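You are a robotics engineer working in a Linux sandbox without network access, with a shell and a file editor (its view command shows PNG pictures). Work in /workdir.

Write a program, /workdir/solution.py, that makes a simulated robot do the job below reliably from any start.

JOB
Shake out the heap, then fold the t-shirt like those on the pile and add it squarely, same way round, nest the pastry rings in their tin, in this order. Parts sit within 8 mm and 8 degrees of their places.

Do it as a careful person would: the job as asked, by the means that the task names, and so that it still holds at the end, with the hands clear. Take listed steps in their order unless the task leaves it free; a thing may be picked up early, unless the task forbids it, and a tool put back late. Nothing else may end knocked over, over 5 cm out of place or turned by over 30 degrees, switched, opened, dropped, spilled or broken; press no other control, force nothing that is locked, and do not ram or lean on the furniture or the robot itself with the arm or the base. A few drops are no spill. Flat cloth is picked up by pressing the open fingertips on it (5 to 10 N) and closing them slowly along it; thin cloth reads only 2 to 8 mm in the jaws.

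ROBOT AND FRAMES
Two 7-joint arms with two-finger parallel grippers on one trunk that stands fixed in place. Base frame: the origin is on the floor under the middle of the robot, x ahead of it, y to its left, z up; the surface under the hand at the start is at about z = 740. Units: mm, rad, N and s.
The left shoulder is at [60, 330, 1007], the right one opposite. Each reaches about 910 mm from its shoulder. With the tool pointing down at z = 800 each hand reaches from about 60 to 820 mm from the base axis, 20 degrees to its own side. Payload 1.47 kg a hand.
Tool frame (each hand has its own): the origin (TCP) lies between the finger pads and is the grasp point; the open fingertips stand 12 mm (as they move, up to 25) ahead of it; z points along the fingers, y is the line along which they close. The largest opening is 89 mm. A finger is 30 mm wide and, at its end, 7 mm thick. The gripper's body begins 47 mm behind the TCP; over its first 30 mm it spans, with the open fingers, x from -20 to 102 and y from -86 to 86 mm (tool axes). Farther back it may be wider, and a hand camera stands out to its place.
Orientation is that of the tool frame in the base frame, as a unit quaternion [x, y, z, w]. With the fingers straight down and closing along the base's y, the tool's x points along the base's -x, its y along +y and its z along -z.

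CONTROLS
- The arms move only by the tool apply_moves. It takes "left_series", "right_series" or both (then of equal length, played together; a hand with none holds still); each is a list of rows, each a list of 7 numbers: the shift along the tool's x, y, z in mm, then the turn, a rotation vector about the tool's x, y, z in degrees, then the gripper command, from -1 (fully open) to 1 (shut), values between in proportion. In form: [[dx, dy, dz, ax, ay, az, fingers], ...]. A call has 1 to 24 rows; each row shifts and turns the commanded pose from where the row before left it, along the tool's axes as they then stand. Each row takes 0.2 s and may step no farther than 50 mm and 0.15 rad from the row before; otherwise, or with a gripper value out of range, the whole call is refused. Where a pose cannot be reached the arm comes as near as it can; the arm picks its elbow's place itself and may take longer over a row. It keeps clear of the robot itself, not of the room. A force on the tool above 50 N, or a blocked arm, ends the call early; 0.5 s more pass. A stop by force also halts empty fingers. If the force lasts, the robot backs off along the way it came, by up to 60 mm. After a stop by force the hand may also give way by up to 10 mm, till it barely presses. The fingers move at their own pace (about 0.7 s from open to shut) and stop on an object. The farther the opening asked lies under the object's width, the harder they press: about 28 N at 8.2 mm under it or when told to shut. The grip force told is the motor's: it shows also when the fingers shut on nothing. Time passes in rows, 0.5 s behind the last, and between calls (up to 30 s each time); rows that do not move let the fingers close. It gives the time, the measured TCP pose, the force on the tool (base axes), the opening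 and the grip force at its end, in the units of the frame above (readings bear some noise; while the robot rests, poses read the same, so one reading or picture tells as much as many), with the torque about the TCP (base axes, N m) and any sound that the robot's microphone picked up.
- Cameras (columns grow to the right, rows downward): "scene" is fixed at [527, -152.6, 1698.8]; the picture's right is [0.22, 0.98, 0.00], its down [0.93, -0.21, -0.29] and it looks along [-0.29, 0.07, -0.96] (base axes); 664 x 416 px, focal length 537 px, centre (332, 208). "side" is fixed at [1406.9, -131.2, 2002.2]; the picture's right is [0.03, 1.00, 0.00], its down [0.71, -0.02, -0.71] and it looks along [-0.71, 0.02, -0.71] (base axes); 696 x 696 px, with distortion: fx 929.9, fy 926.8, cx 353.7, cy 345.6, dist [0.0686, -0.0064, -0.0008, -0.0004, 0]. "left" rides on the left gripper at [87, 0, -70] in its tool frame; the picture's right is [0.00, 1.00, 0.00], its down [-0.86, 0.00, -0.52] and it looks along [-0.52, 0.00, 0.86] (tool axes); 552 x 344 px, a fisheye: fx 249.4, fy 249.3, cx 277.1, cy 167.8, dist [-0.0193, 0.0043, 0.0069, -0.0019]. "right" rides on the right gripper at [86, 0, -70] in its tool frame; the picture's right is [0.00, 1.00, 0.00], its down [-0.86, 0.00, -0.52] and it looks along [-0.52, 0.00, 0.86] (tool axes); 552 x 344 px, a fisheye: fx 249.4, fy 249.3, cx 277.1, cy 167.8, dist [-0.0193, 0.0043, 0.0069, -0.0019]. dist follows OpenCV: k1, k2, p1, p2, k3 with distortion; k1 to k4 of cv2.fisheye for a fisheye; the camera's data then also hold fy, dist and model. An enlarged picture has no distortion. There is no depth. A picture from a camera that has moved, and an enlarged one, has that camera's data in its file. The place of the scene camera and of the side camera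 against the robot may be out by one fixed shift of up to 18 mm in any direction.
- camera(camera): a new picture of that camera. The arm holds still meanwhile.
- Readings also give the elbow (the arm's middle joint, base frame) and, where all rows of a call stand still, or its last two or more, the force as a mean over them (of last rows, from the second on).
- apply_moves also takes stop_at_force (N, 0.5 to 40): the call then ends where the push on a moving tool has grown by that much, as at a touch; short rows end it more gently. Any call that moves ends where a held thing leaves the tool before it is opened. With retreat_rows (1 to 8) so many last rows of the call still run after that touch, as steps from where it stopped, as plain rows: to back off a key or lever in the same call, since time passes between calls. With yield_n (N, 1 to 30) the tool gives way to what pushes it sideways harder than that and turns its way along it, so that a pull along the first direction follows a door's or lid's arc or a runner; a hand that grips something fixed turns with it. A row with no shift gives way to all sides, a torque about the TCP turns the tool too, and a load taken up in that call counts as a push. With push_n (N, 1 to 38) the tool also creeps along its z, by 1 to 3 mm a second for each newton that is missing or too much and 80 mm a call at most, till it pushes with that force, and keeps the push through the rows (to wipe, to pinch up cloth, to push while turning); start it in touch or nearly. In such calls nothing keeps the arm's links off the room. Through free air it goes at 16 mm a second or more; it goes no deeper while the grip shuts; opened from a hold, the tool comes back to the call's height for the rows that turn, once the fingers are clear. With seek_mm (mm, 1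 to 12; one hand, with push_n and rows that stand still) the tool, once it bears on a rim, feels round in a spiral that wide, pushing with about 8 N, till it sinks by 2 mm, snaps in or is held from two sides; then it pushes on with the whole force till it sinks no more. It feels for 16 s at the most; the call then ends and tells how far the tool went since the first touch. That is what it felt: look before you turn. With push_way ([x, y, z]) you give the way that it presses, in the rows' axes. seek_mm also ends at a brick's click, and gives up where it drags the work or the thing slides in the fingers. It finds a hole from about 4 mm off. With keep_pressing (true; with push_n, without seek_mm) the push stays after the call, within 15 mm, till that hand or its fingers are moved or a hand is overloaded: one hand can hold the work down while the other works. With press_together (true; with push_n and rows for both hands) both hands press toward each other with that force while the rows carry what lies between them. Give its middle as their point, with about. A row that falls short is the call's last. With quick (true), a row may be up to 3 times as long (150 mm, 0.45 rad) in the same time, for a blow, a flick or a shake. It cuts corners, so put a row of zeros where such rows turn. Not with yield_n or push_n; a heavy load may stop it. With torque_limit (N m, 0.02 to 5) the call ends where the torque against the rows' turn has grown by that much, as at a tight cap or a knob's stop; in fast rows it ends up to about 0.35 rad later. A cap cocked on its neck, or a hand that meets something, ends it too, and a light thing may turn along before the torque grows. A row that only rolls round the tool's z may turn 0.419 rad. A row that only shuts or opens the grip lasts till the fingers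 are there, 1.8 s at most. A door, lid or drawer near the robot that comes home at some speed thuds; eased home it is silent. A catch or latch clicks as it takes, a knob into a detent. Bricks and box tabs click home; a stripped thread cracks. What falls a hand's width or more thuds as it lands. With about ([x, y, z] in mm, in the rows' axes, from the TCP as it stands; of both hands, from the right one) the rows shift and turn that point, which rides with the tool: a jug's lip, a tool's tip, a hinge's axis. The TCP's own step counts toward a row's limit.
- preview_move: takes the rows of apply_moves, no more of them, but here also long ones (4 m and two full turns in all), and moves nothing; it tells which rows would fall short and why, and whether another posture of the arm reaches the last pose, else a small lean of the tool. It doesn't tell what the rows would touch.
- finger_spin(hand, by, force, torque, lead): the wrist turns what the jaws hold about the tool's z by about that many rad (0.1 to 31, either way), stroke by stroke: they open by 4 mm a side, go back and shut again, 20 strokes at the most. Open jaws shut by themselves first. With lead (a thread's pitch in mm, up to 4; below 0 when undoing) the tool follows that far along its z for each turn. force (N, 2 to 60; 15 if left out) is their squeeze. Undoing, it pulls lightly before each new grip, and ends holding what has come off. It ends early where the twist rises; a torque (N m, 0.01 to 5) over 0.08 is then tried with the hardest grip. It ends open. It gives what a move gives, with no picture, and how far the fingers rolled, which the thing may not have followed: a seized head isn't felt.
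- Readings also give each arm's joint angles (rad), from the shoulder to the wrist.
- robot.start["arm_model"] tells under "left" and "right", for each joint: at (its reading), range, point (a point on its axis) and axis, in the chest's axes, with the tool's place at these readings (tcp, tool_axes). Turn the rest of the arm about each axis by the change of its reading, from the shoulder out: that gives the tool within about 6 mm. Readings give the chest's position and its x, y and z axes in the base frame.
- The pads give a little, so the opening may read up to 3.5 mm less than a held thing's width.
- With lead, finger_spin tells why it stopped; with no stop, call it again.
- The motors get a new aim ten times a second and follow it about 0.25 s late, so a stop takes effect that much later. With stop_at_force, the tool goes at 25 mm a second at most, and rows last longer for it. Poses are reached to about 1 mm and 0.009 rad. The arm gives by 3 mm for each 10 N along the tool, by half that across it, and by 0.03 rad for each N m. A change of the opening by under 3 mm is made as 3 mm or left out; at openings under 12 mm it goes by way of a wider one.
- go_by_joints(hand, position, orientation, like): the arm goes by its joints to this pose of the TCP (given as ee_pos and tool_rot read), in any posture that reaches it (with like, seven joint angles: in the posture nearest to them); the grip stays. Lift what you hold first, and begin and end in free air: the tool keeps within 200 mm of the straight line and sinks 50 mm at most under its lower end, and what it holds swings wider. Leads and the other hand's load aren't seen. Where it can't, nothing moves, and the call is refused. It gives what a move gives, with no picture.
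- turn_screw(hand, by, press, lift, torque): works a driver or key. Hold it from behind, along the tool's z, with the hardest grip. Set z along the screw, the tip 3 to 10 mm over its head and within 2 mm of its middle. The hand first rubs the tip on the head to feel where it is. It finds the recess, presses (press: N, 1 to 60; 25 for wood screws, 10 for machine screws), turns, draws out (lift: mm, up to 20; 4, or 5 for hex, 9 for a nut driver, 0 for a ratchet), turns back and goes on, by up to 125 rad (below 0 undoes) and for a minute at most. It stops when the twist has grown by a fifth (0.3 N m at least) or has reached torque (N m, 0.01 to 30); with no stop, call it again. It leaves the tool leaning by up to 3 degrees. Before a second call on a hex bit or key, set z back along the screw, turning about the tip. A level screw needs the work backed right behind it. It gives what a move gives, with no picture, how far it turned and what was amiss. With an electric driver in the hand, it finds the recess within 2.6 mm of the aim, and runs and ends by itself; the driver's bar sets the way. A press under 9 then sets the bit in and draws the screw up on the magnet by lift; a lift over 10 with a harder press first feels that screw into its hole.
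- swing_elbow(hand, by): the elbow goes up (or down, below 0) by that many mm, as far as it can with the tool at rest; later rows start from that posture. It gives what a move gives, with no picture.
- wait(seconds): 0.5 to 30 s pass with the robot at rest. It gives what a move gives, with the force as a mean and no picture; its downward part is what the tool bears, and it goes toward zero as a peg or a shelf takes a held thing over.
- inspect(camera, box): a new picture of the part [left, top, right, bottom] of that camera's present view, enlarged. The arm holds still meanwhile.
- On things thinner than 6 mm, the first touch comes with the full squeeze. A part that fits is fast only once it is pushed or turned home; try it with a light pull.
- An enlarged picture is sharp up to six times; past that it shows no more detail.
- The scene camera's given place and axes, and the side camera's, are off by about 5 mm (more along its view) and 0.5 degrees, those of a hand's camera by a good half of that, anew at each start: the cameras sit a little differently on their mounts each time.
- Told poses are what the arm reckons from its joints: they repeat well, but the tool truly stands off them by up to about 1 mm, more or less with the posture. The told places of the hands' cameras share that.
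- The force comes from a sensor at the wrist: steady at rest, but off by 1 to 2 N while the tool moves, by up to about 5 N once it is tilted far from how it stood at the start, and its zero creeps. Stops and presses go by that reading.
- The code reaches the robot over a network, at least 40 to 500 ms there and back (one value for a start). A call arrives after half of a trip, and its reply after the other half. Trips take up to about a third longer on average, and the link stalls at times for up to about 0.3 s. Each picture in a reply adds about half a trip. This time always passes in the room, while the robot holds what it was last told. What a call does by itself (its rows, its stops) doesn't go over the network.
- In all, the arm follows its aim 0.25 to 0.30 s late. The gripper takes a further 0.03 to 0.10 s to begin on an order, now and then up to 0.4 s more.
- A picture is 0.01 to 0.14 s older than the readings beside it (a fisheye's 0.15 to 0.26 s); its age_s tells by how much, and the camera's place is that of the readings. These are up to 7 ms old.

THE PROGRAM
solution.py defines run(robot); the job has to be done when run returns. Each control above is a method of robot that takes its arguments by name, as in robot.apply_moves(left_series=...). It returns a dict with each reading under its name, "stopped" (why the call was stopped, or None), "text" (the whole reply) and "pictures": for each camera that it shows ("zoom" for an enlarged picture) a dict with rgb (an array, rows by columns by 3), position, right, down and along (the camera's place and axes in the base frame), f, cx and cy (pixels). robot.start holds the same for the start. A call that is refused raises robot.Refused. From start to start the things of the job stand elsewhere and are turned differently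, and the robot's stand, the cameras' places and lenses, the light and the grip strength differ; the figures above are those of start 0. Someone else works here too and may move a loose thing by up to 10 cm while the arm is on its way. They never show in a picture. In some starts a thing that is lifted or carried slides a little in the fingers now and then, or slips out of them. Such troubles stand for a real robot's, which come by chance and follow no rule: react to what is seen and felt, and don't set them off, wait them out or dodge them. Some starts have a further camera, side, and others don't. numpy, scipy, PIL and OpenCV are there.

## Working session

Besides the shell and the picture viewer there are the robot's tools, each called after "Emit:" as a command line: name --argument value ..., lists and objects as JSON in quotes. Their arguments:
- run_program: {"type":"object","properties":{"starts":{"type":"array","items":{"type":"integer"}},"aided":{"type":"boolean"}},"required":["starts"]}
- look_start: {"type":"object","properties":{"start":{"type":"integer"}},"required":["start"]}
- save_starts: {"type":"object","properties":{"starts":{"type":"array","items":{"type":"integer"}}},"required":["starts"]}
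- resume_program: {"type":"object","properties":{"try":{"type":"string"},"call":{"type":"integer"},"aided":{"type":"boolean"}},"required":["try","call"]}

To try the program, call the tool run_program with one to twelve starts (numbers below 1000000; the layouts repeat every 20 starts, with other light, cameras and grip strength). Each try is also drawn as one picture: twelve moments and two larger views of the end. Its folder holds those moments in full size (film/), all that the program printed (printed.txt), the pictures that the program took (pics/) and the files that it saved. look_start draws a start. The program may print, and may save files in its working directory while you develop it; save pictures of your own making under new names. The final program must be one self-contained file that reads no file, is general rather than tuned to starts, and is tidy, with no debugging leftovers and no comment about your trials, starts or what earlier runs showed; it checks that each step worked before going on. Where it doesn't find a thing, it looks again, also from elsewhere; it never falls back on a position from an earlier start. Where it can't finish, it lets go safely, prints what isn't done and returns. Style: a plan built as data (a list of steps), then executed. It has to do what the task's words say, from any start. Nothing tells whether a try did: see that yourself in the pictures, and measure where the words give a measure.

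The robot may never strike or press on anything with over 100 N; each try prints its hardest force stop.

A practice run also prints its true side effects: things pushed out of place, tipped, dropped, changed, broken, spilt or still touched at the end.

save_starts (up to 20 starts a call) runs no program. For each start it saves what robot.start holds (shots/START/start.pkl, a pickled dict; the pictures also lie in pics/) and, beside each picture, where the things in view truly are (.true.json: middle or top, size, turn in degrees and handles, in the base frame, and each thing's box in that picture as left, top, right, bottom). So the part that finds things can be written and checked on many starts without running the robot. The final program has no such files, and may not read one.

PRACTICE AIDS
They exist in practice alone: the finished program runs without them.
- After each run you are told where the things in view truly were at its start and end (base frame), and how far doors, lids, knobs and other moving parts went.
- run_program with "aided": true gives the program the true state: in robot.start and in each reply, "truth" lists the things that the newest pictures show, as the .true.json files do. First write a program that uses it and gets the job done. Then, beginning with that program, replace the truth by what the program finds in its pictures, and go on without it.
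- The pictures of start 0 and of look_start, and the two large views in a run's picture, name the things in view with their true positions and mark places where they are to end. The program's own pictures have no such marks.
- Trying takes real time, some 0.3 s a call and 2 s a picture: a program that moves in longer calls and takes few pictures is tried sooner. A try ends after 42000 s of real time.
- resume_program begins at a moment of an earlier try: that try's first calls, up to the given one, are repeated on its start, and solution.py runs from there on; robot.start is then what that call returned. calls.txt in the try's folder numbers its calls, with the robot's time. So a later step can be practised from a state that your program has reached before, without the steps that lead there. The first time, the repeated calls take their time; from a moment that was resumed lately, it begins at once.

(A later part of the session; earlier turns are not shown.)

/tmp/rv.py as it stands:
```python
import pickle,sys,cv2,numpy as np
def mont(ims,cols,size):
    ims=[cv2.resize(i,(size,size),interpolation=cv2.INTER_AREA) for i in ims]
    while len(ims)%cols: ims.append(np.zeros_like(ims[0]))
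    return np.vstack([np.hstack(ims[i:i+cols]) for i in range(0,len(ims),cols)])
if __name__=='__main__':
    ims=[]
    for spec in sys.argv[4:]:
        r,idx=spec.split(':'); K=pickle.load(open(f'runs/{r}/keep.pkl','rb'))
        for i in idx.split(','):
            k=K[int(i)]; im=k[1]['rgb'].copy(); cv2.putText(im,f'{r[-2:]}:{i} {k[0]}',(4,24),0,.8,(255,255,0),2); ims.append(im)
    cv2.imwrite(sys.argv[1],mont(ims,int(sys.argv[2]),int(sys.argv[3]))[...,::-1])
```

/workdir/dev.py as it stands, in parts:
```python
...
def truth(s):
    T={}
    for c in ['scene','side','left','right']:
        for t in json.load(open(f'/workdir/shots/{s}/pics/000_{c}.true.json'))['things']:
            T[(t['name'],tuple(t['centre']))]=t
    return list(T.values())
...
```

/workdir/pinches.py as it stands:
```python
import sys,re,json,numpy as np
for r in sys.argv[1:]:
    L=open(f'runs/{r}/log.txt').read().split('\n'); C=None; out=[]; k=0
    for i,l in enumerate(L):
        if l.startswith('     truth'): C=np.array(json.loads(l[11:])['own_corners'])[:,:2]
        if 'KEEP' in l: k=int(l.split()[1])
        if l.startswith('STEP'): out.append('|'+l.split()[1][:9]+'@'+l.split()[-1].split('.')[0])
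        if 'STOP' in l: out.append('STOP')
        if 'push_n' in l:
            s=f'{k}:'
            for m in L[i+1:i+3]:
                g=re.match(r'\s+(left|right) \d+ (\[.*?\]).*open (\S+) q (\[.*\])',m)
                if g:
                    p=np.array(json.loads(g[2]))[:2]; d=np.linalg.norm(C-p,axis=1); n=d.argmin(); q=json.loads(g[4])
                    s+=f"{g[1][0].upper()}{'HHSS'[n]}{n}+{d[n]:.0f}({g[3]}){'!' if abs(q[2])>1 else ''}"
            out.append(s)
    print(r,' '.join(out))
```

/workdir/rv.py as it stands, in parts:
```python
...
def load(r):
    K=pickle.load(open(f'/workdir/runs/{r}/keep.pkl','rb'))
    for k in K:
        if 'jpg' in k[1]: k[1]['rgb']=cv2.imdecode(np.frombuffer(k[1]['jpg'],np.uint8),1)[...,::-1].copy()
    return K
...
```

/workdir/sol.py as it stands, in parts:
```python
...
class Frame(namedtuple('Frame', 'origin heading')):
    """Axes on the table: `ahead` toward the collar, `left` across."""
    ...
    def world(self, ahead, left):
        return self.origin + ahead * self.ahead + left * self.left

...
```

View /workdir/start0/pics/000_side.png

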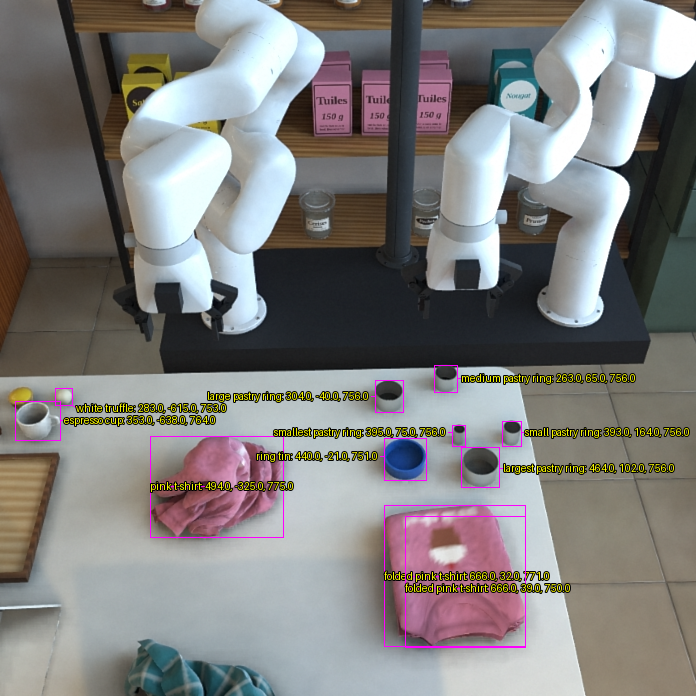

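```bash
cd /workdir; python3 rv.py /tmp/a.png 4 400 011_start15:7,12,17,27 011_start19:6,11 011_start18:6,11 011_start17:6,7,8 011_start16:5
```

```text
(no output)
```

View /tmp/a.png

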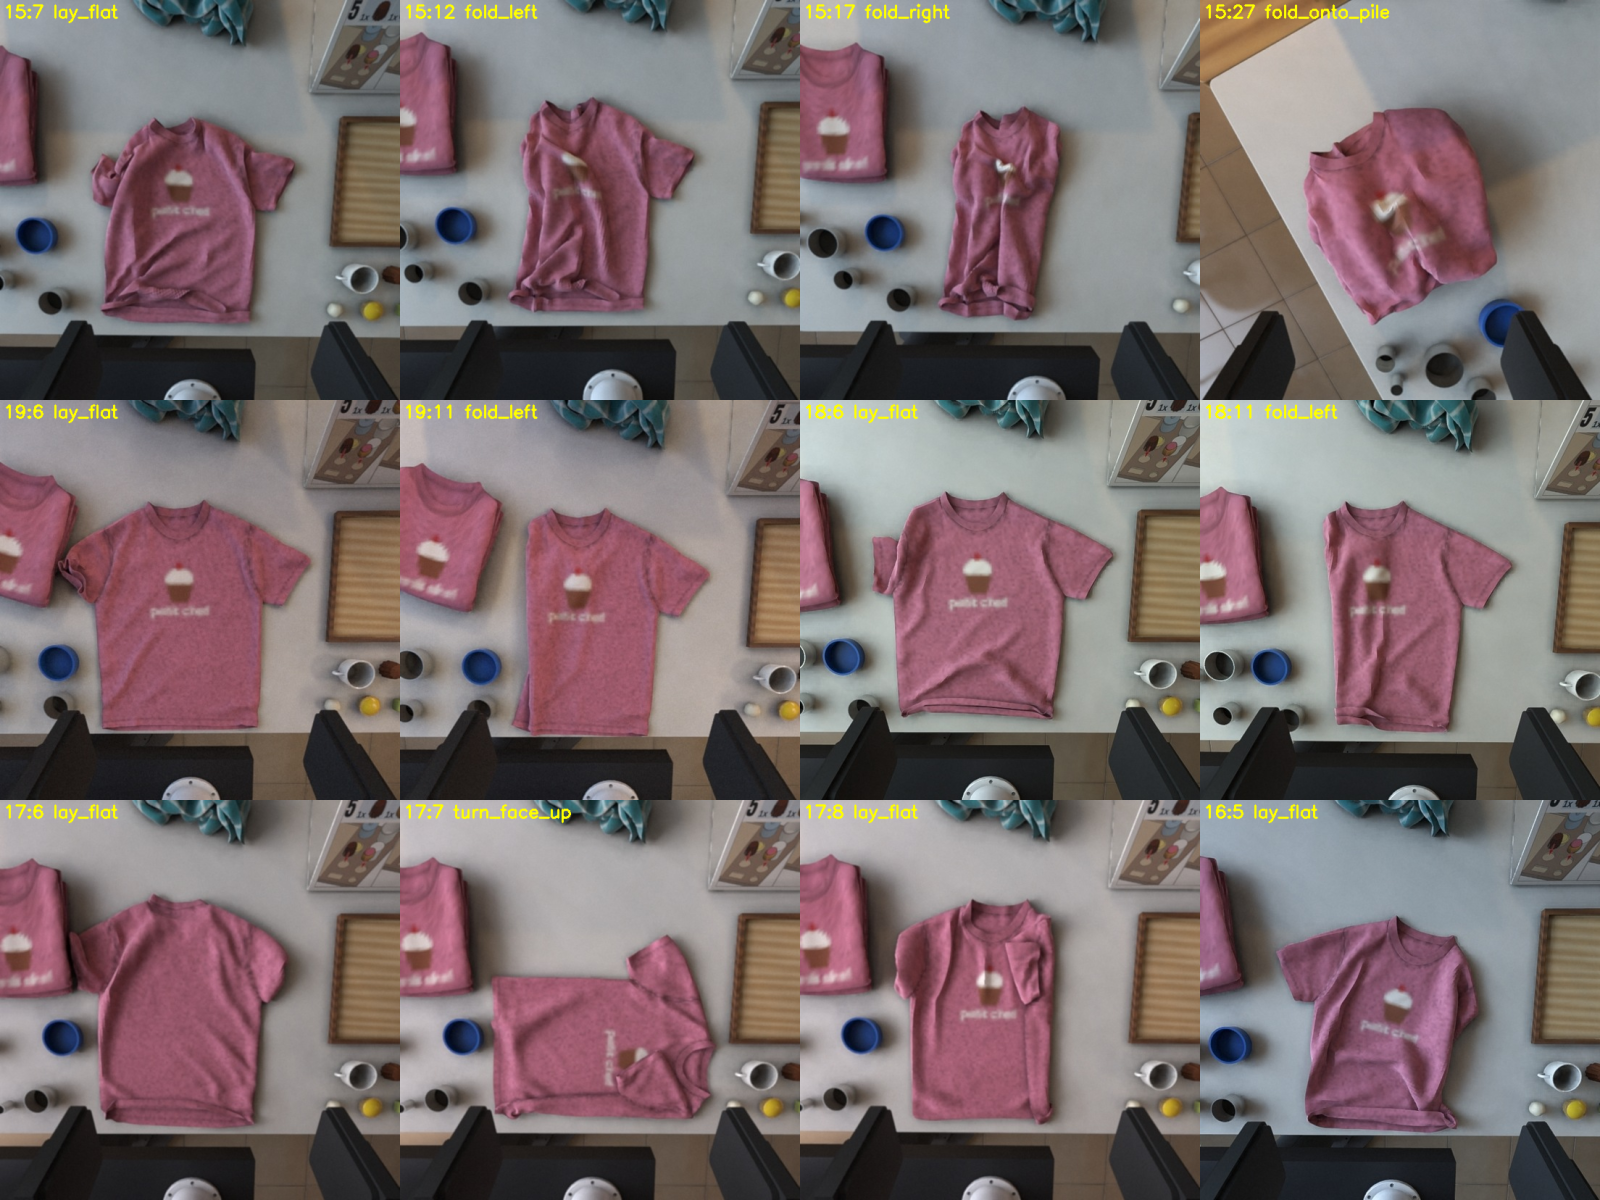

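View /workdir/runs/007_start5/film.png

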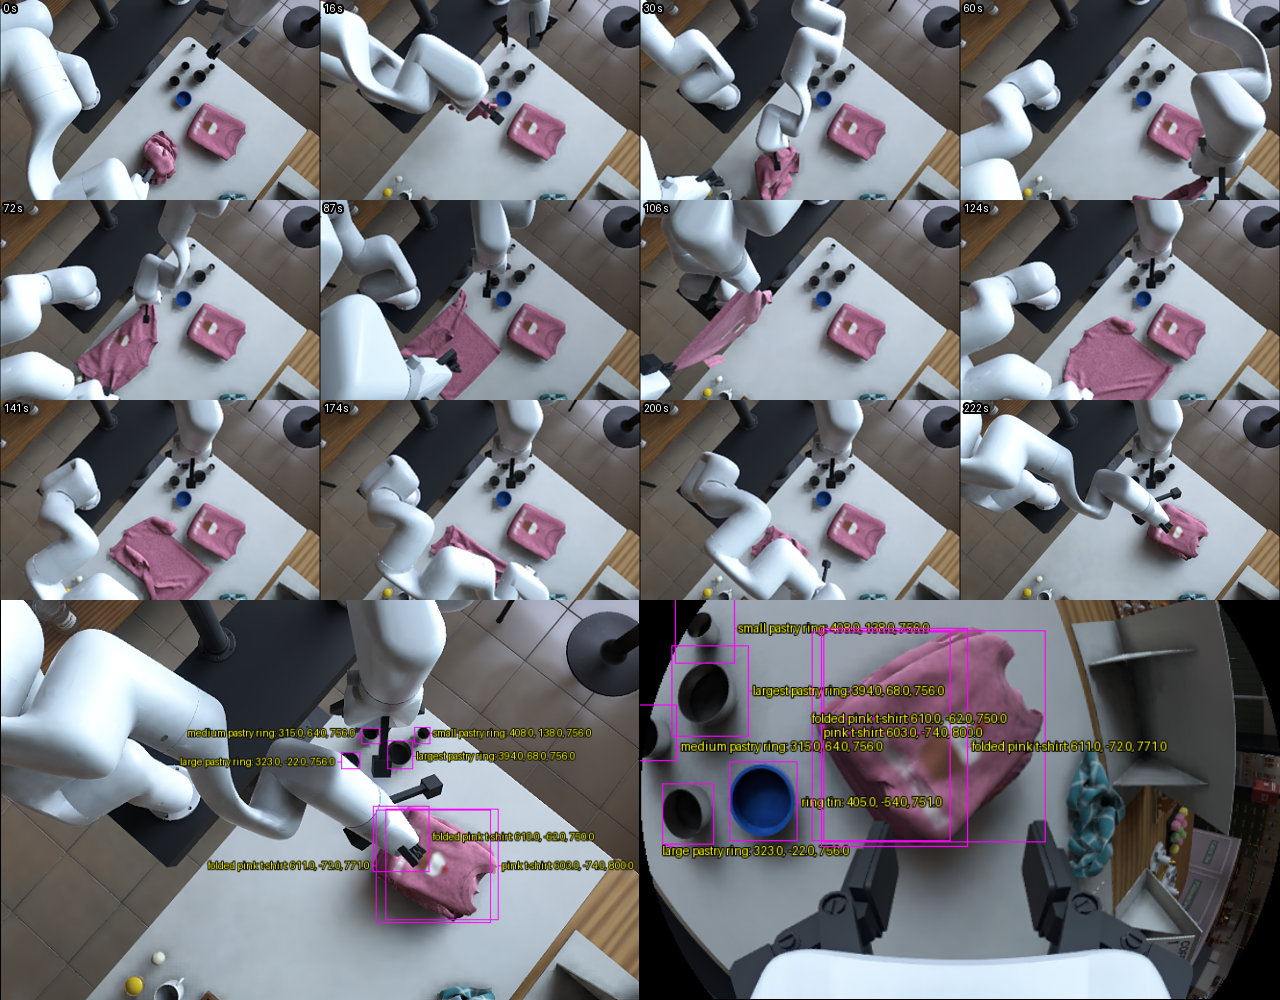

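```bash
cd /workdir; python3 rv.py /tmp/a.png 4 400 011_start19:7-10 011_start18:7-10 011_start15:8-11,13-16; python3 pinches.py 011_start15 011_start17 011_start18 011_start19 2>&1 | cut -c1-200 | tail -50; for s in 0 1 2 3 4 5 6; do grep -E "pinched|packet|touch" runs/007_start$s/log.txt | tail -8 | tr '\n' ';' | cut -c1-600; echo; done
```

```text
011_start15 |survey@0 |shake_hea@8 |take_a_co@22 2:LH0+10(6.5) |take_the_@38 3:RS2+21(4.4) |spread_ti@54 4:LH0+20(7.1)RS2+28(6.8) 5:LH0+88(4.1)RS2+39(4.8)! |lay_flat@122 6:LH0+43(4.1)RH1+20(5.6) |turn
011_start17 |survey@0 |shake_hea@7 |take_a_co@19 2:LS2+25(4.1) |take_the_@31 3:RH0+16(7.7) |spread_ti@47 4:LS2+49(4.8)RS3+15(6.5) |lay_flat@80 5:LH1+22(2.4)RH0+21(4.3) |turn_face@100 6:LH1+21(5.3)RS2+
011_start18 |survey@0 |shake_hea@7 |take_a_co@18 2:LS2+72(7.0) |take_the_@33 3:RH1+10(4.8) |spread_ti@48 4:RS2+13(4.5) |lay_flat@81 5:LH0+17(4.8)RH1+19(6.4) |turn_face@105 |fold_left@105 6:LH0+70(6.1)
011_start19 |survey@0 |shake_hea@8 |take_a_co@20 2:LS3+3(5.3) |take_the_@32 3:RH1+18(4.8) |spread_ti@48 4:RS2+16(4.5) |lay_flat@79 5:LH0+25(5.3)RH1+30(3.6) |turn_face@100 |fold_left@100 6:LH0+76(4.5)R
pinched {'right': 5.5};pinched {'right': 5.2};pinched {'left': 6.7, 'right': 6.7};pinched {'right': 8.1};pinched {'right': 6.4};packet [143.6, -98.1] [390.9, 53.2] edge 143.6 -22.4;touch 796.9;packet grip 2.9;

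pinched {'left': 6.1, 'right': 6.5};pinched {'right': 5.8};pinched {'right': 6.8};pinched {'right': 4.0};pinched {'right': 8.6};pinched {'right': 7.2};packet [198.1, -103.7] [398.3, 96.5] edge 198.1 -2.7;packet grip 10.8;

pinched {'left': 3.5, 'right': 3.5};pinched {'right': 8.1};pinched {'right': 4.3};pinched {'right': 7.3};pinched {'right': 5.1};packet [126.5, -101.3] [395.4, 92.0] edge 126.5 -2.9;touch 822.7;packet grip 35.6;

pinched {'right': 4.8};pinched {'right': 29.9};pinched {'right': 4.8};pinched {'right': 3.9};pinched {'right': 6.4};packet [191.5, -103.0] [399.6, 94.3] edge 191.5 -4.9;touch 740.0;packet grip 8.5;

pinched {'left': 51.5};pinched {'right': 5.9};

pinched {'right': 6.0};pinched {'right': 6.0};pinched {'right': 7.6};pinched {'right': 6.8};pinched {'right': 5.6};packet [189.9, -93.5] [407.8, 88.9] edge 189.9 -4.7;touch 739.5;packet grip 5.2;

pinched {'right': 6.3};pinched {'right': 2.7};pinched {'left': 7.1, 'right': 7.1};pinched {'right': 5.7};pinched {'right': 6.7};packet [191.4, -109.2] [459.5, 104.8] edge 193.1 -5.8;touch 741.7;packet grip 8.8;
```

View /tmp/a.png

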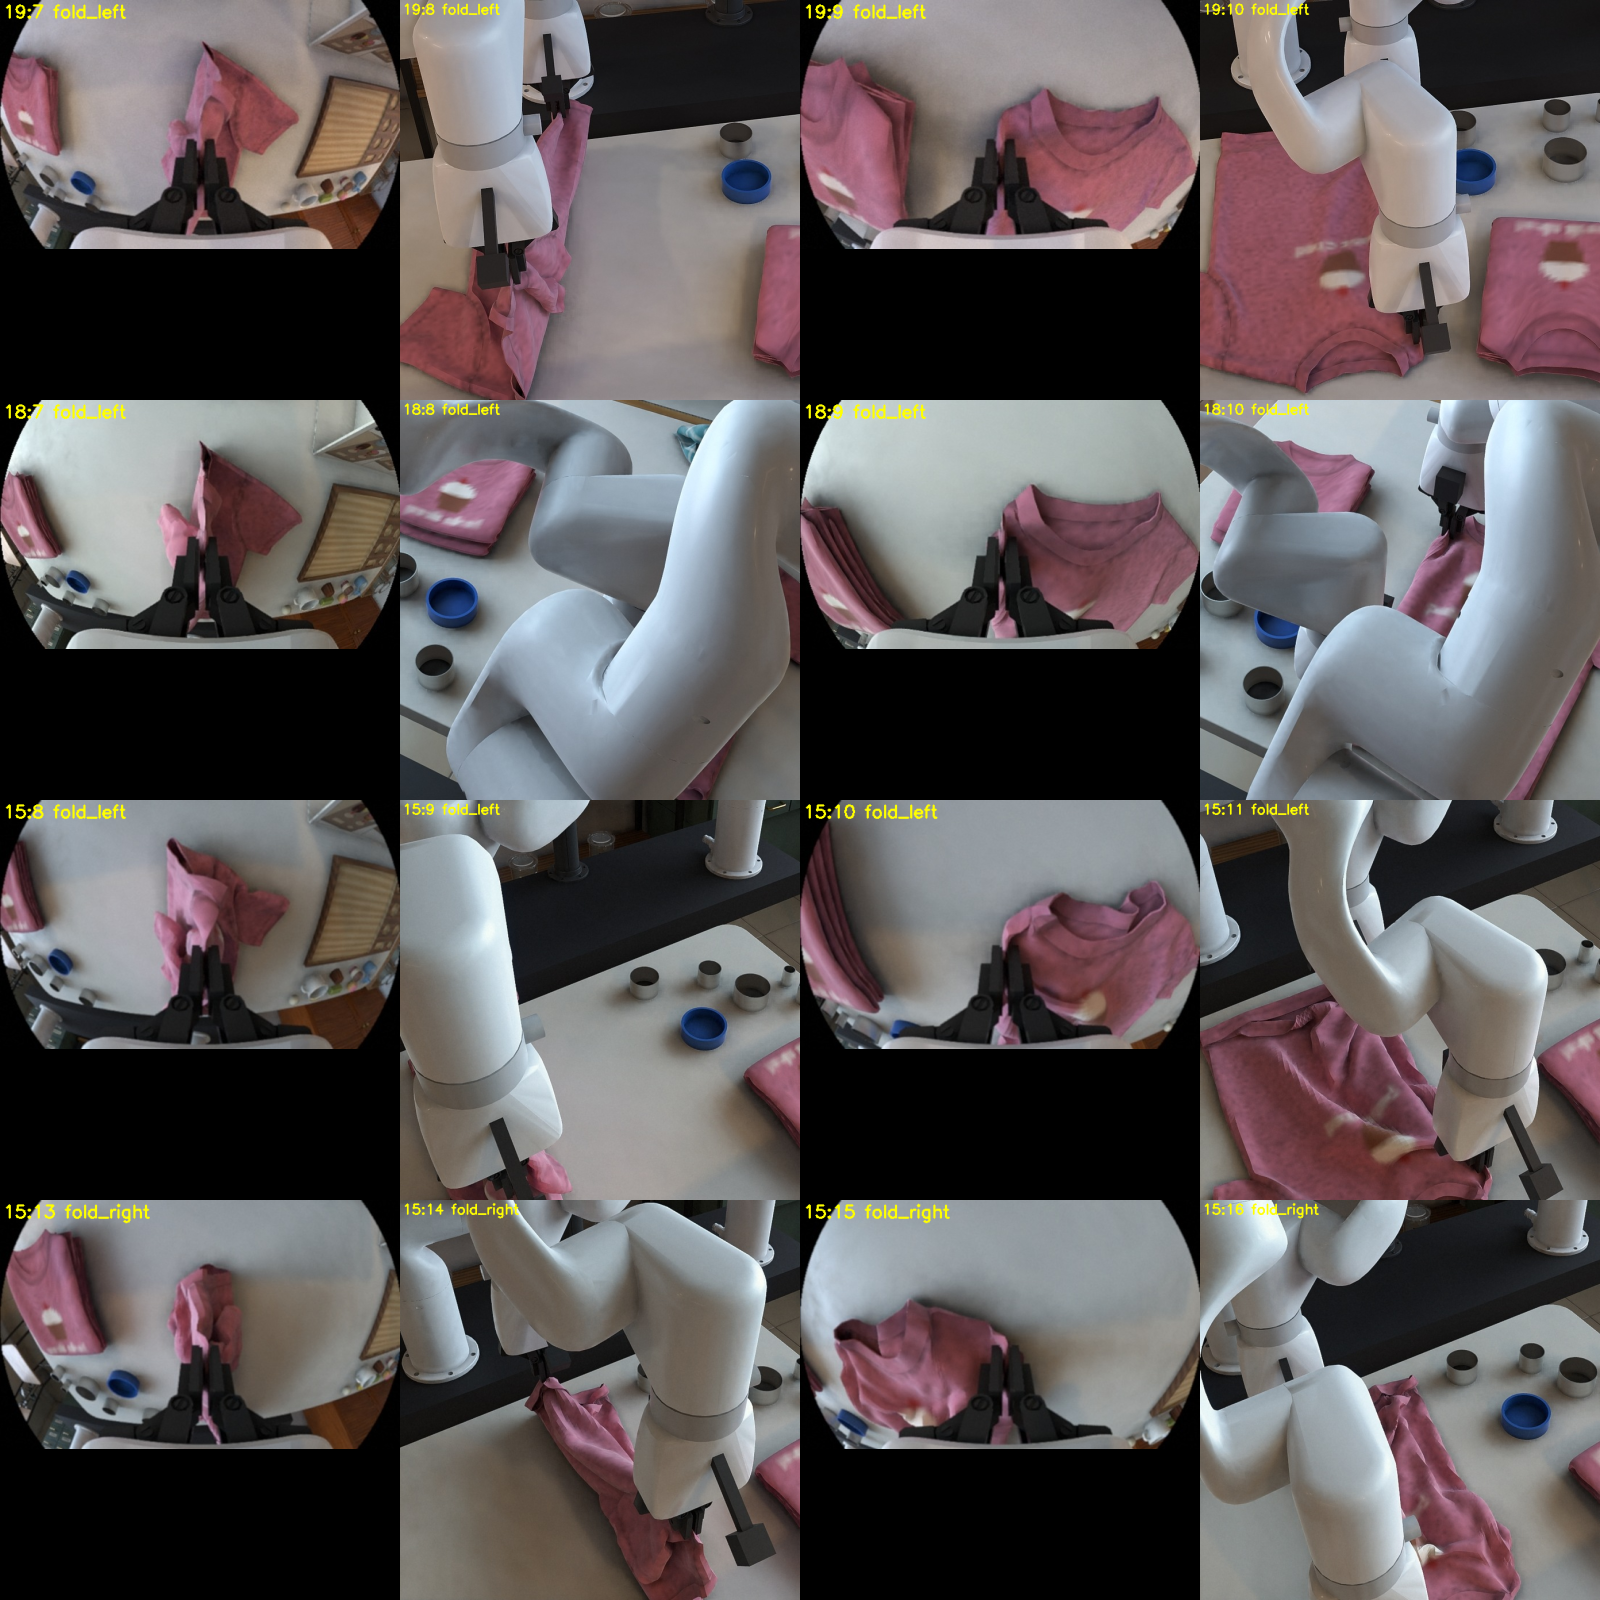

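```bash
cd /workdir; python3 rv.py /tmp/a.png 6 300 011_start15:2-7 011_start16:2-7 011_start17:2-7 011_start18:2-6,6 011_start19:2-6,6;  python3 rv.py /tmp/b.png 7 260 011_start14:1-14 011_start20:1-14; python3 pinches.py 011_start14 011_start15 011_start16 011_start20 | cut -c1-900
```

```text
011_start14 |survey@0 |shake_hea@8 |take_a_co@23 2:LS3+68(5.2) |take_the_@36 3:RH1+23(2.8) |spread_ti@52 4:RS2+20(4.4) STOP |take_a_co@73 |take_the_@73 5:LS3+73(6.4) |spread_ti@93 6:RH1+20(5.2) 7:LS3+60(8.8)RH1+42(4.8) 8:LS3+61(4.8)RH1+28(2.4)! 9:RH1+30(3.6) |take_a_co@173 |take_the_@173 10:RH1+33(4.8) |spread_ti@191 11:RH1+54(4.8) 12:RH1+23(5.2) 13:RH1+9(5.2)!
011_start15 |survey@0 |shake_hea@8 |take_a_co@22 2:LH0+10(6.5) |take_the_@38 3:RS2+21(4.4) |spread_ti@54 4:LH0+20(7.1)RS2+28(6.8) 5:LH0+88(4.1)RS2+39(4.8)! |lay_flat@122 6:LH0+43(4.1)RH1+20(5.6) |turn_face@147 |fold_left@147 7:LH0+67(6.5)RS3+62(5.6) |fold_righ@170 12:LH1+55(2.7)RS2+116(6.5) |fold_onto@194 18:LS3+148(6.0)RH1+116(7.1)
011_start16 |survey@0 |shake_hea@7 |take_a_co@22 2:LS3+13(5.1) |take_the_@32 3:RH1+10(8.6) |spread_ti@47 |lay_flat@60 4:LH0+14(2.3)RH1+21(7.0) |lay_flat@80 5:LH0+20(5.9)RH1+4(7.0) |lay_flat@98 6:LH0+15(3.5)RH1+1(6.6) |lay_flat@117 7:LH0+14(4.7)RH1+11(3.1)
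011_start20 |survey@0 |shake_hea@8 |take_a_co@22 2:LS2+62(6.8) |take_the_@34 3:RH1+14(3.6) |spread_ti@50 4:LS3+14(4.8)RH1+14(4.1) 5:RS2+15(4.4) |lay_flat@104 6:LH0+21(4.4)RH1+25(6.5)! |take_a_co@119 |take_the_@119 7:RS2+16(4.4) |spread_ti@140 8:RH1+138(4.4) 9:RS2+19(3.2) 10:RH1+130(4.4)! 11:RS2+38(7.1) |take_a_co@207 |take_the_@207 12:RS2+16(4.4) |spread_ti@226 13:RH1+134(4.1) 14:RS2+14(3.6)
```

View /tmp/a.png

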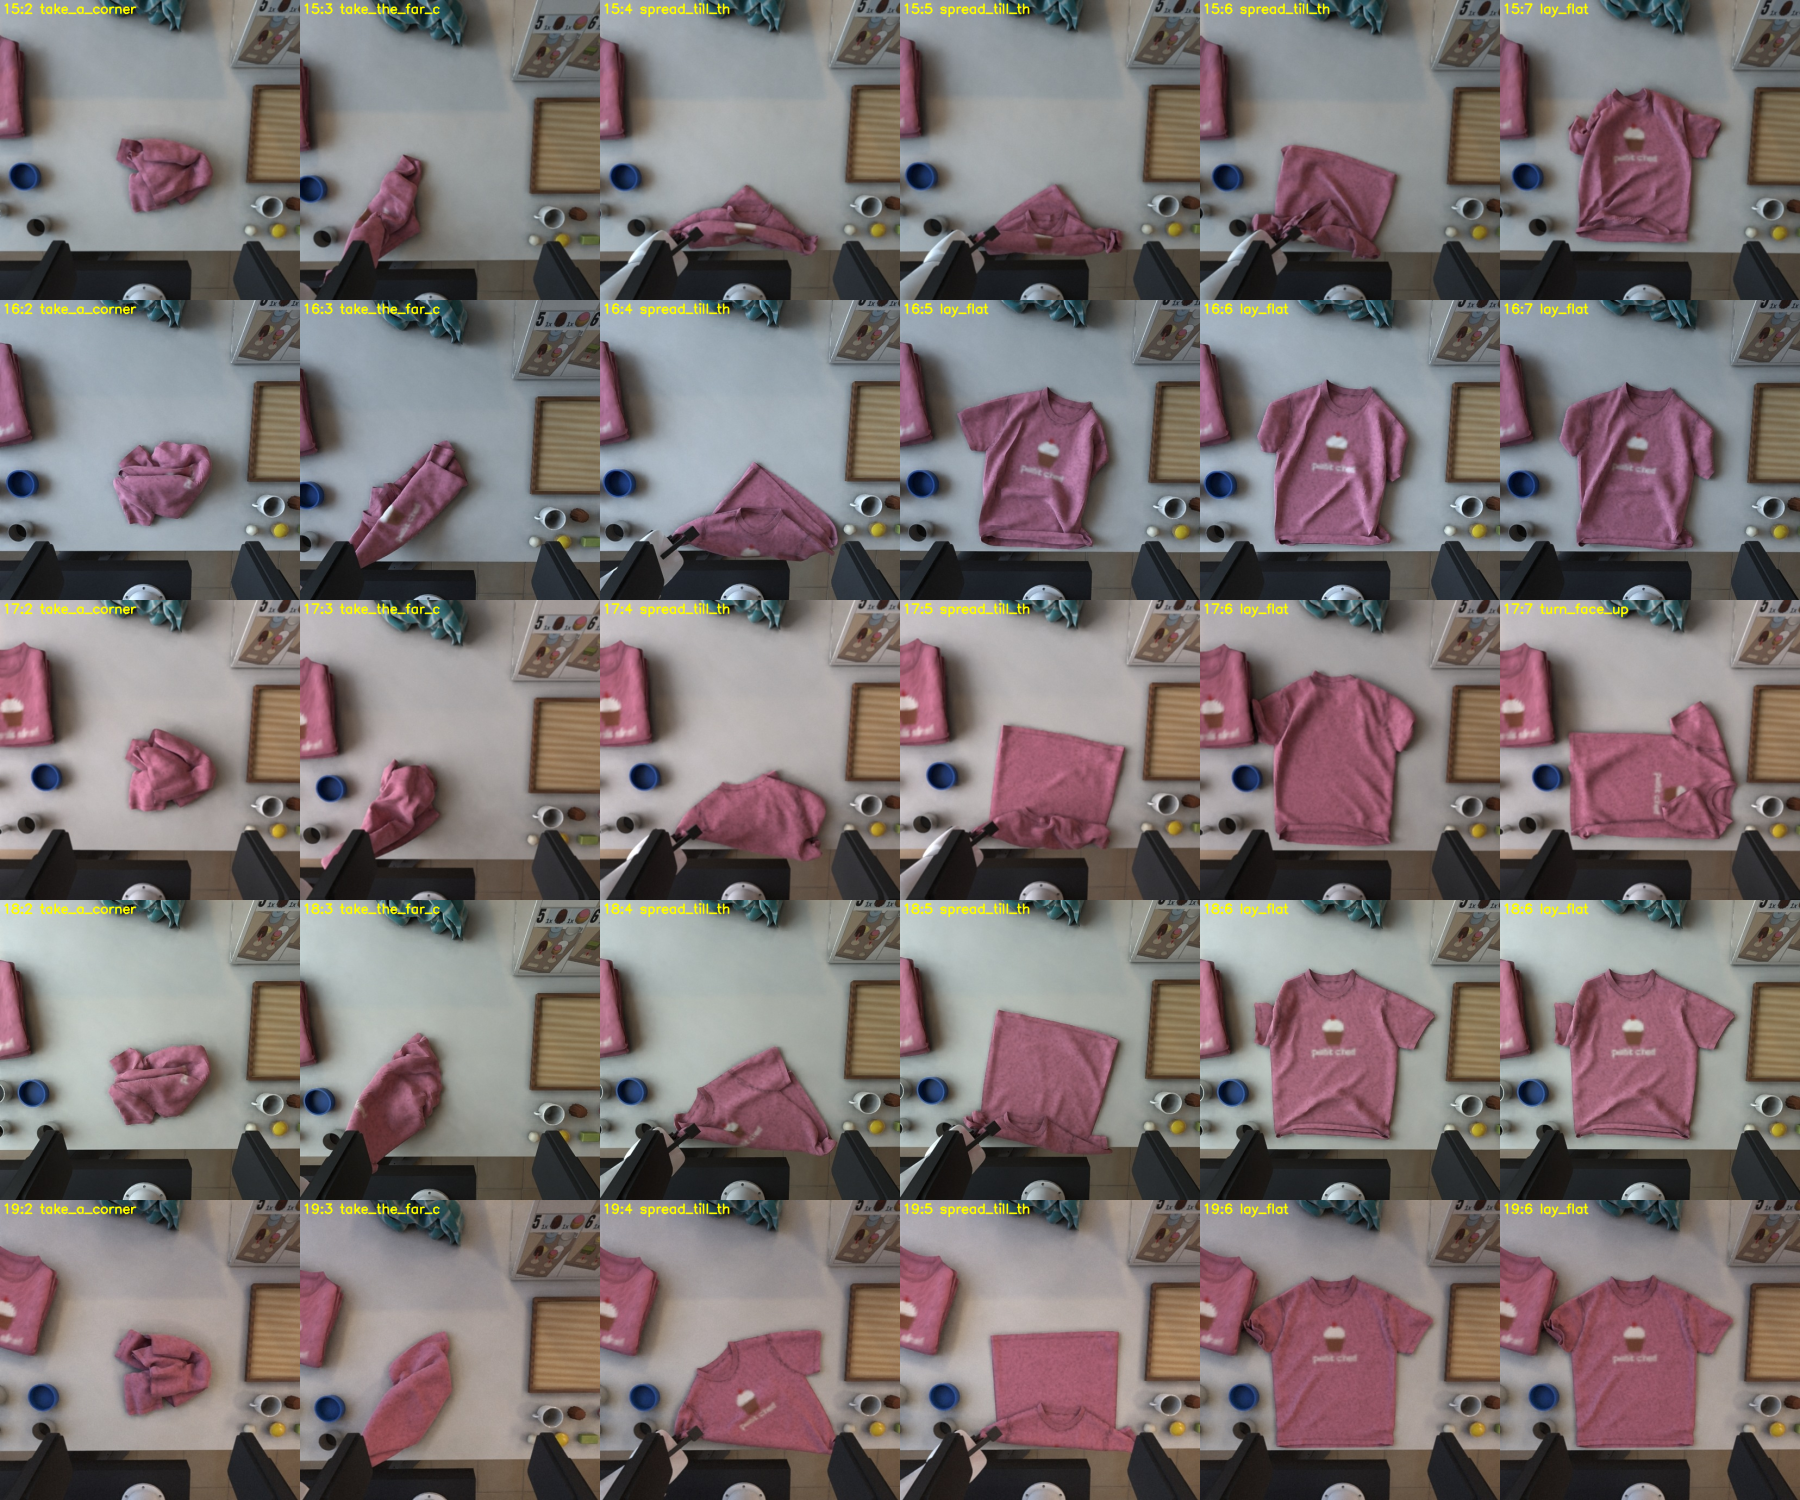

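View /tmp/b.png

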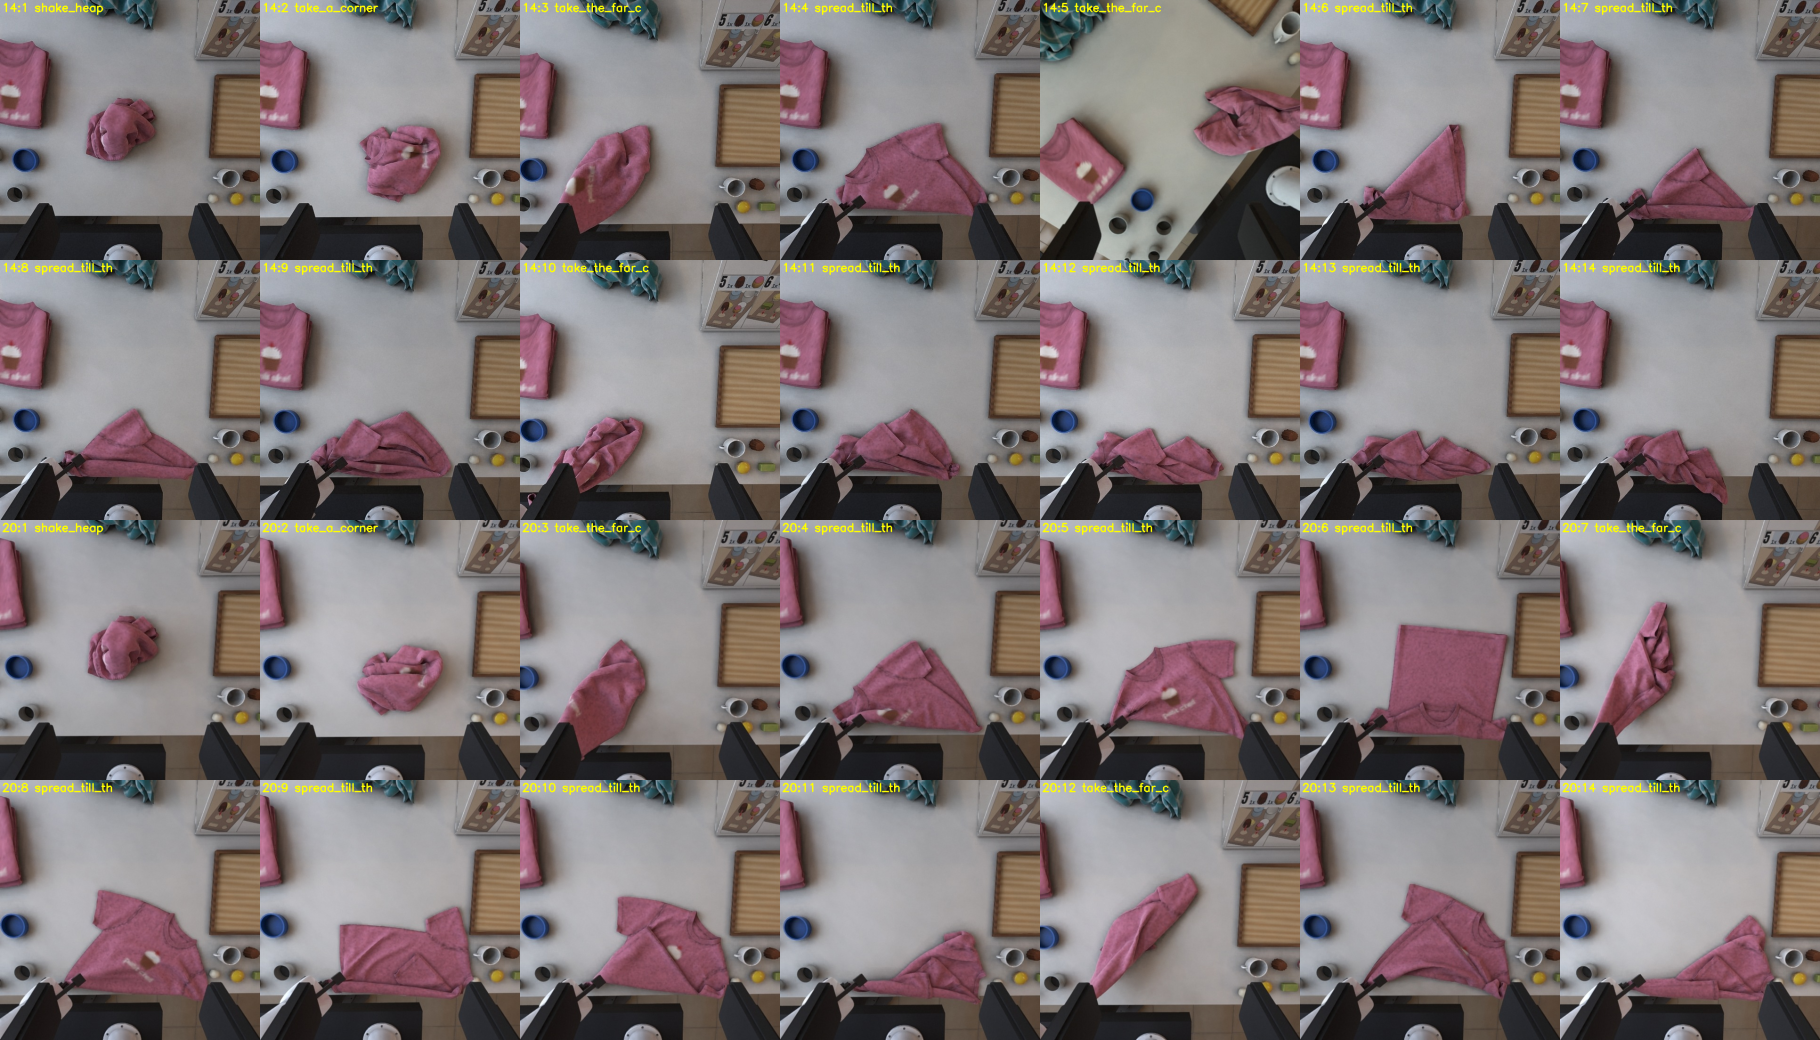

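```bash
cd /workdir; cat dev.py | head -60; cat kin.py; cat devlog.py; python3 - <<'E'
from dev import truth
import numpy as np, sol, rv
for S in range(20):
    T=truth(S); t=[x for x in T if x['name'].startswith('folded')]; t=max(t,key=lambda x:x['centre'][2])
    f=sol.Frame(np.array(t['centre'][:2]),t.get('yaw',t.get('turn'))+90)
    r=[(x['centre'][:2],x['size'][0]) for x in T if 'ring' in x['name']]
    low=min(r,key=lambda a:a[0][1]-a[1]/2)
    print(S,np.round(f.world(-114,-94)),np.round(f.world(114,-94)),round(f.heading),'ring',np.round(low[0]),round(low[0][1]-low[1]/2), [np.round(x['centre'][:2]).tolist() for x in T if x['name'] in('espresso cup',)])
for s in range(14,21):
    print(s,[(i,round(k[2]['pink t-shirt']['lies_open'],2)) for i,k in enumerate(rv.load(f'011_start{s}')) if k[0][:4] in('spre','lay_','turn')])
print(rv.load('011_start19')[6][2]['pink t-shirt'])
print(rv.load('011_start15')[27][2]['pink t-shirt']); print([ (k,v) for k,v in rv.load('011_start15')[27][2].items() if 'folded' in k])
E
```

```text
import json, pickle, numpy as np, cv2
from PIL import Image
def loadpic(path):
    path=path.replace('.png','')
    d=json.load(open(path+'.json'))
    for k in ('position','right','down','along','dist'):
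        if k in d: d[k]=np.array(d[k],float)
    d['rgb']=np.array(Image.open(path+'.png').convert('RGB'))
    return d
def start(s): return pickle.load(open(f'/workdir/shots/{s}/start.pkl','rb'))
def truth(s):
    T={}
    for c in ['scene','side','left','right']:
        for t in json.load(open(f'/workdir/shots/{s}/pics/000_{c}.true.json'))['things']:
            T[(t['name'],tuple(t['centre']))]=t
    return list(T.values())
def project(pic,P):
    d=np.asarray(P,float)-pic['position']
    x,y,z=d@pic['right'],d@pic['down'],d@pic['along']
    k=pic.get('dist')
    if pic.get('model')=='fisheye':
        r=np.hypot(x,y)+1e-9; t=np.arctan2(r,z)
        s=t*(1+k[0]*t**2+k[1]*t**4+k[2]*t**6+k[3]*t**8)/r
        u,v=x*s,y*s
    else:
        z=np.maximum(z,1e-3); u,v=x/z,y/z
        if k is not None:
            r2=u*u+v*v; s=1+k[0]*r2+k[1]*r2**2+k[4]*r2**3
            u,v=u*s+2*k[2]*u*v+k[3]*(r2+2*u*u), v*s+k[2]*(r2+2*v*v)+2*k[3]*u*v
    return np.stack([pic['f']*u+pic['cx'],pic.get('fy',pic['f'])*v+pic['cy']],-1)
def ortho(pic,z=740,x=(150,950),y=(-850,250),res=1.0,grid=True):
    X,Y=np.meshgrid(np.arange(x[1],x[0],-res),np.arange(y[1],y[0],-res),indexing='ij')
    uv=project(pic,np.stack([X,Y,np.full_like(X,z)],-1)).astype(np.float32)
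    im=cv2.remap(pic['rgb'],uv[...,0],uv[...,1],cv2.INTER_LINEAR)
    if grid:
        for gx in range(int(np.ceil(x[0]/100))*100,x[1],100):
            r=int((x[1]-gx)/res); im[r:r+1,::4]=(255,255,0); cv2.putText(im,str(gx),(2,r-2),0,.4,(255,255,0))
        for gy in range(int(np.ceil(y[0]/100))*100,y[1],100):
            c=int((y[1]-gy)/res); im[::4,c:c+1]=(255,255,0); cv2.putText(im,str(gy),(c+2,12),0,.4,(255,255,0))
    return im
import re, glob, ast
def shots(run):
    """list of (pic path, truth corners, neck) for camera calls of a run (log.txt)"""
    L=open(f'/workdir/runs/{run}/log.txt').read().split('\n'); out=[]
    files=[f for f in sorted(glob.glob(f'/workdir/runs/{run}/pics/*.png')) if not f.split('/')[-1].startswith('000')]
    k=0
    for i,l in enumerate(L):
        m=re.match(r'#(\d+) (camera|inspect)',l)
        if m:
            t=re.match(r'\s+truth (\[\[.*\]\]) neck (\[.*?\])',L[i+1]) if i+1<len(L) else None
            if k<len(files): out.append((files[k],np.array(ast.literal_eval(t[1])) if t else None,np.array(ast.literal_eval(t[2])) if t else None,int(m[1])))
            k+=1
    return out
def marked(f,c,n,flip=True,crop=None):
    p=loadpic(f); im=p['rgb'].copy()
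    if c is not None:
        uv=project(p,np.vstack([c,n]))
        for (u,v),col in zip(uv,[(0,255,0),(0,255,255),(255,255,0),(255,128,0),(255,255,255)]):
            cv2.circle(im,(int(u),int(v)),3,col,-1)
    if crop: im=im[:,crop[0]:crop[1]]
import numpy as np, pickle
from scipy.spatial.transform import Rotation as Rot
from scipy.optimize import least_squares
M=pickle.load(open('/workdir/shots/0/start.pkl','rb'))['arm_model']
CH=np.array([0,0,1007.])
def fk(h,q,pts=False):
    m=M[h]; R=np.eye(3); t=np.zeros(3); P=[]
    for a,p,d in zip(m['axis'],m['point'],np.array(q)-m['at']):
        a=np.array(a);a=a/np.linalg.norm(a);p=np.array(p)
        P.append(R@p+t+CH)
        Ri=Rot.from_rotvec(a*d).as_matrix()
        t=R@(p-Ri@p)+t; R=R@Ri
    T=R@np.array(m['tool_axes']).T
    p=R@np.array(m['tcp'])+t+CH
    return (p,T,np.array(P)) if pts else (p,T)
NOM=np.array([0,0,0,1.5,0,1,0.])
def ik(h,p,R,q0=None,w=3):
    rg=np.array(M[h]['range']); R=R.as_matrix()
    if q0 is None:
        s=1 if h=='left' else -1
        q0=NOM.copy(); q0[0]=-s*np.arctan2(p[1]-330*s,p[0]-60)
    q0=np.clip(q0,rg[:,0]+.01,rg[:,1]-.01)
    def f(q):
        a,T=fk(h,q)
        return np.r_[a-p,300*Rot.from_matrix(T@R.T).as_rotvec(),w*q[2],w*.1*(q-q0)]
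    r=least_squares(f,q0,bounds=(rg[:,0],rg[:,1]))
    return r.x,np.linalg.norm(r.fun[:6])
"""development only: a robot wrapper that logs calls and keeps the truth"""
import time, os, json, pickle, numpy as np
_L = None
def log(*a):
    global _L
    if _L is None: _L = open('log.txt', 'w')
    print(*[np.round(x, 1).tolist() if isinstance(x, (np.ndarray, np.floating, float)) else x for x in a], file=_L, flush=True)
class Spy:
    def __init__(s, robot):
        s.r = robot; s.start = robot.start; s.Refused = robot.Refused; s.n = 0; s.truth = {}; s.t = 0; s.keep(robot.start)
    def keep(s, r):
        for t in r.get('truth') or []:
            k = t['name']
            if k.startswith('folded'): k += ' top' if t['centre'][2] > 760 else ' low'
            s.truth[k] = t
    def __getattr__(s, name):
        f = getattr(s.r, name)
        def g(**k):
            if name == "preview_move": return f(**k)
            t0 = time.time(); s.n += 1
            r = f(**k); s.keep(r); s.t = r.get('time', s.t)
            opts = {a: b for a, b in k.items() if not a.endswith('series') and a not in ('orientation', 'like', 'position')}
            log('#%d %s %.0fs t=%s' % (s.n, name, time.time() - t0, s.t), opts, 'STOP ' + str(r['stopped']) if r['stopped'] else '')
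            for h in ('left', 'right'):
                if h + '_series' in k or k.get('hand') == h:
                    log('    ', h, len(k.get(h + '_series', [])), r[h + '_ee_pos'], 'F', r[h + '_wrist_force'], 'open', r[h + '_opening'], 'q', np.array(r[h + '_joint angles']))
            if 'short' in r.get('text', '') or r['stopped']: log('     text:', ' | '.join(l for l in r['text'].split('\n') if not l.startswith(('left_','right_','chest','time')))[:500])
            if name in ('camera', 'inspect'):
                t = s.truth.get('pink t-shirt')
                if t and r.get('truth'): log('     truth', json.dumps({a: b for a, b in t.items() if a not in ('name', 'box')}).replace('.0,', ',').replace('.0]', ']'))
            return r
        return g
def start_number(): return int(os.getcwd().split('start')[-1])
0 [561. -72.] [788. -52.] 5 ring [304. -40.] -64 [[353.0, -638.0]]
1 [ 569. -131.] [ 797. -139.] -2 ring [325. -51.] -75 []
2 [516. -61.] [ 740. -104.] -11 ring [403. -33.] -68 [[353.0, -638.0]]
3 [ 522. -105.] [ 750. -101.] 1 ring [384. -54.] -89 [[353.0, -638.0]]
4 [ 573. -134.] [ 800. -118.] 4 ring [395. -61.] -96 [[353.0, -638.0]]
5 [ 519. -188.] [ 742. -140.] 12 ring [405. -54.] -89 [[353.0, -638.0]]
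6 [543. -79.] [ 768. -115.] -9 ring [467. -33.] -68 []
7 [466. -60.] [ 674. -152.] -24 ring [380. -33.] -68 [[353.0, -638.0]]
8 [ 466. -101.] [ 693. -124.] -6 ring [289. -41.] -65 []
9 [558. -94.] [ 786. -102.] -2 ring [310. -75.] -99 [[353.0, -638.0]]
10 [513. -35.] [741. -35.] 0 ring [393. -26.] -61 []
11 [ 532. -140.] [ 760. -136.] 1 ring [427. -69.] -104 []
12 [553. -42.] [ 772. -108.] -17 ring [427. -44.] -79 []
13 [539. -86.] [760. -31.] 14 ring [385. -50.] -85 []
14 [ 494. -110.] [ 720. -142.] -8 ring [404. -41.] -76 []
15 [525. -53.] [753. -53.] 0 ring [298. -55.] -79 []
16 [521. -76.] [746. -37.] 10 ring [407. -24.] -59 []
17 [ 507. -121.] [ 734. -105.] 4 ring [421. -80.] -115 []
18 [483. -66.] [709. -34.] 8 ring [278. -79.] -103 []
19 [472. -79.] [ 691. -145.] -17 ring [373. -75.] -110 [[353.0, -638.0]]
14 [(4, 0.58), (6, 0.42), (7, 0.36), (8, 0.39), (9, 0.44), (11, 0.38), (12, 0.34), (13, 0.32), (14, 0.31)]
15 [(4, 0.28), (5, 0.31), (6, 0.52), (7, 0.76)]
16 [(4, 0.48), (5, 0.76), (6, 0.78), (7, 0.82), (8, 0.8)]
17 [(4, 0.44), (5, 0.66), (6, 0.92), (7, 0.8), (8, 0.74), (9, 0.75), (10, 0.76)]
18 [(4, 0.49), (5, 0.72), (6, 0.89)]
19 [(4, 0.67), (5, 0.7), (6, 0.97)]
20 [(4, 0.51), (5, 0.57), (6, 0.76), (8, 0.66), (9, 0.61), (10, 0.59), (11, 0.32), (13, 0.6), (14, 0.39)]
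{'name': 'pink t-shirt', 'centre': [459.0, -311.0, 744.0], 'corners': [[235.0, -463.0, 747.0], [571.0, -551.0, 745.0], [593.0, -124.0, 748.0], [233.0, -156.0, 747.0]], 'top_z': 779.0, 'own_corners': [[237.0, -153.0, 756.0], [239.0, -466.0, 755.0], [571.0, -551.0, 745.0], [546.0, -109.0, 762.0]], 'lies_open': 0.97, 'neck': [655.0, -307.0, 742.0]}
{'name': 'pink t-shirt', 'centre': [631.0, 42.0, 797.0], 'corners': [[535.0, -44.0, 805.0], [733.0, -69.0, 768.0], [759.0, 107.0, 795.0], [530.0, 140.0, 808.0]], 'top_z': 832.0, 'own_corners': [[650.0, 133.0, 762.0], [634.0, -65.0, 764.0], [713.0, -3.0, 791.0], [668.0, 100.0, 785.0]], 'lies_open': 0.33, 'neck': [758.0, 66.0, 783.0]}
[('folded pink t-shirt top', {'name': 'folded pink t-shirt', 'centre': [639.0, 42.0, 771.0], 'size': [189.0, 229.0, 21.0], 'yaw': -90.0, 'tilt': 0, 'foot_top_z': [761.0, 782.0]}), ('folded pink t-shirt low', {'name': 'folded pink t-shirt', 'centre': [638.0, 44.0, 750.0], 'size': [189.0, 229.0, 21.0], 'yaw': -92.0, 'tilt': 0, 'foot_top_z': [738.0, 762.0]})]
```

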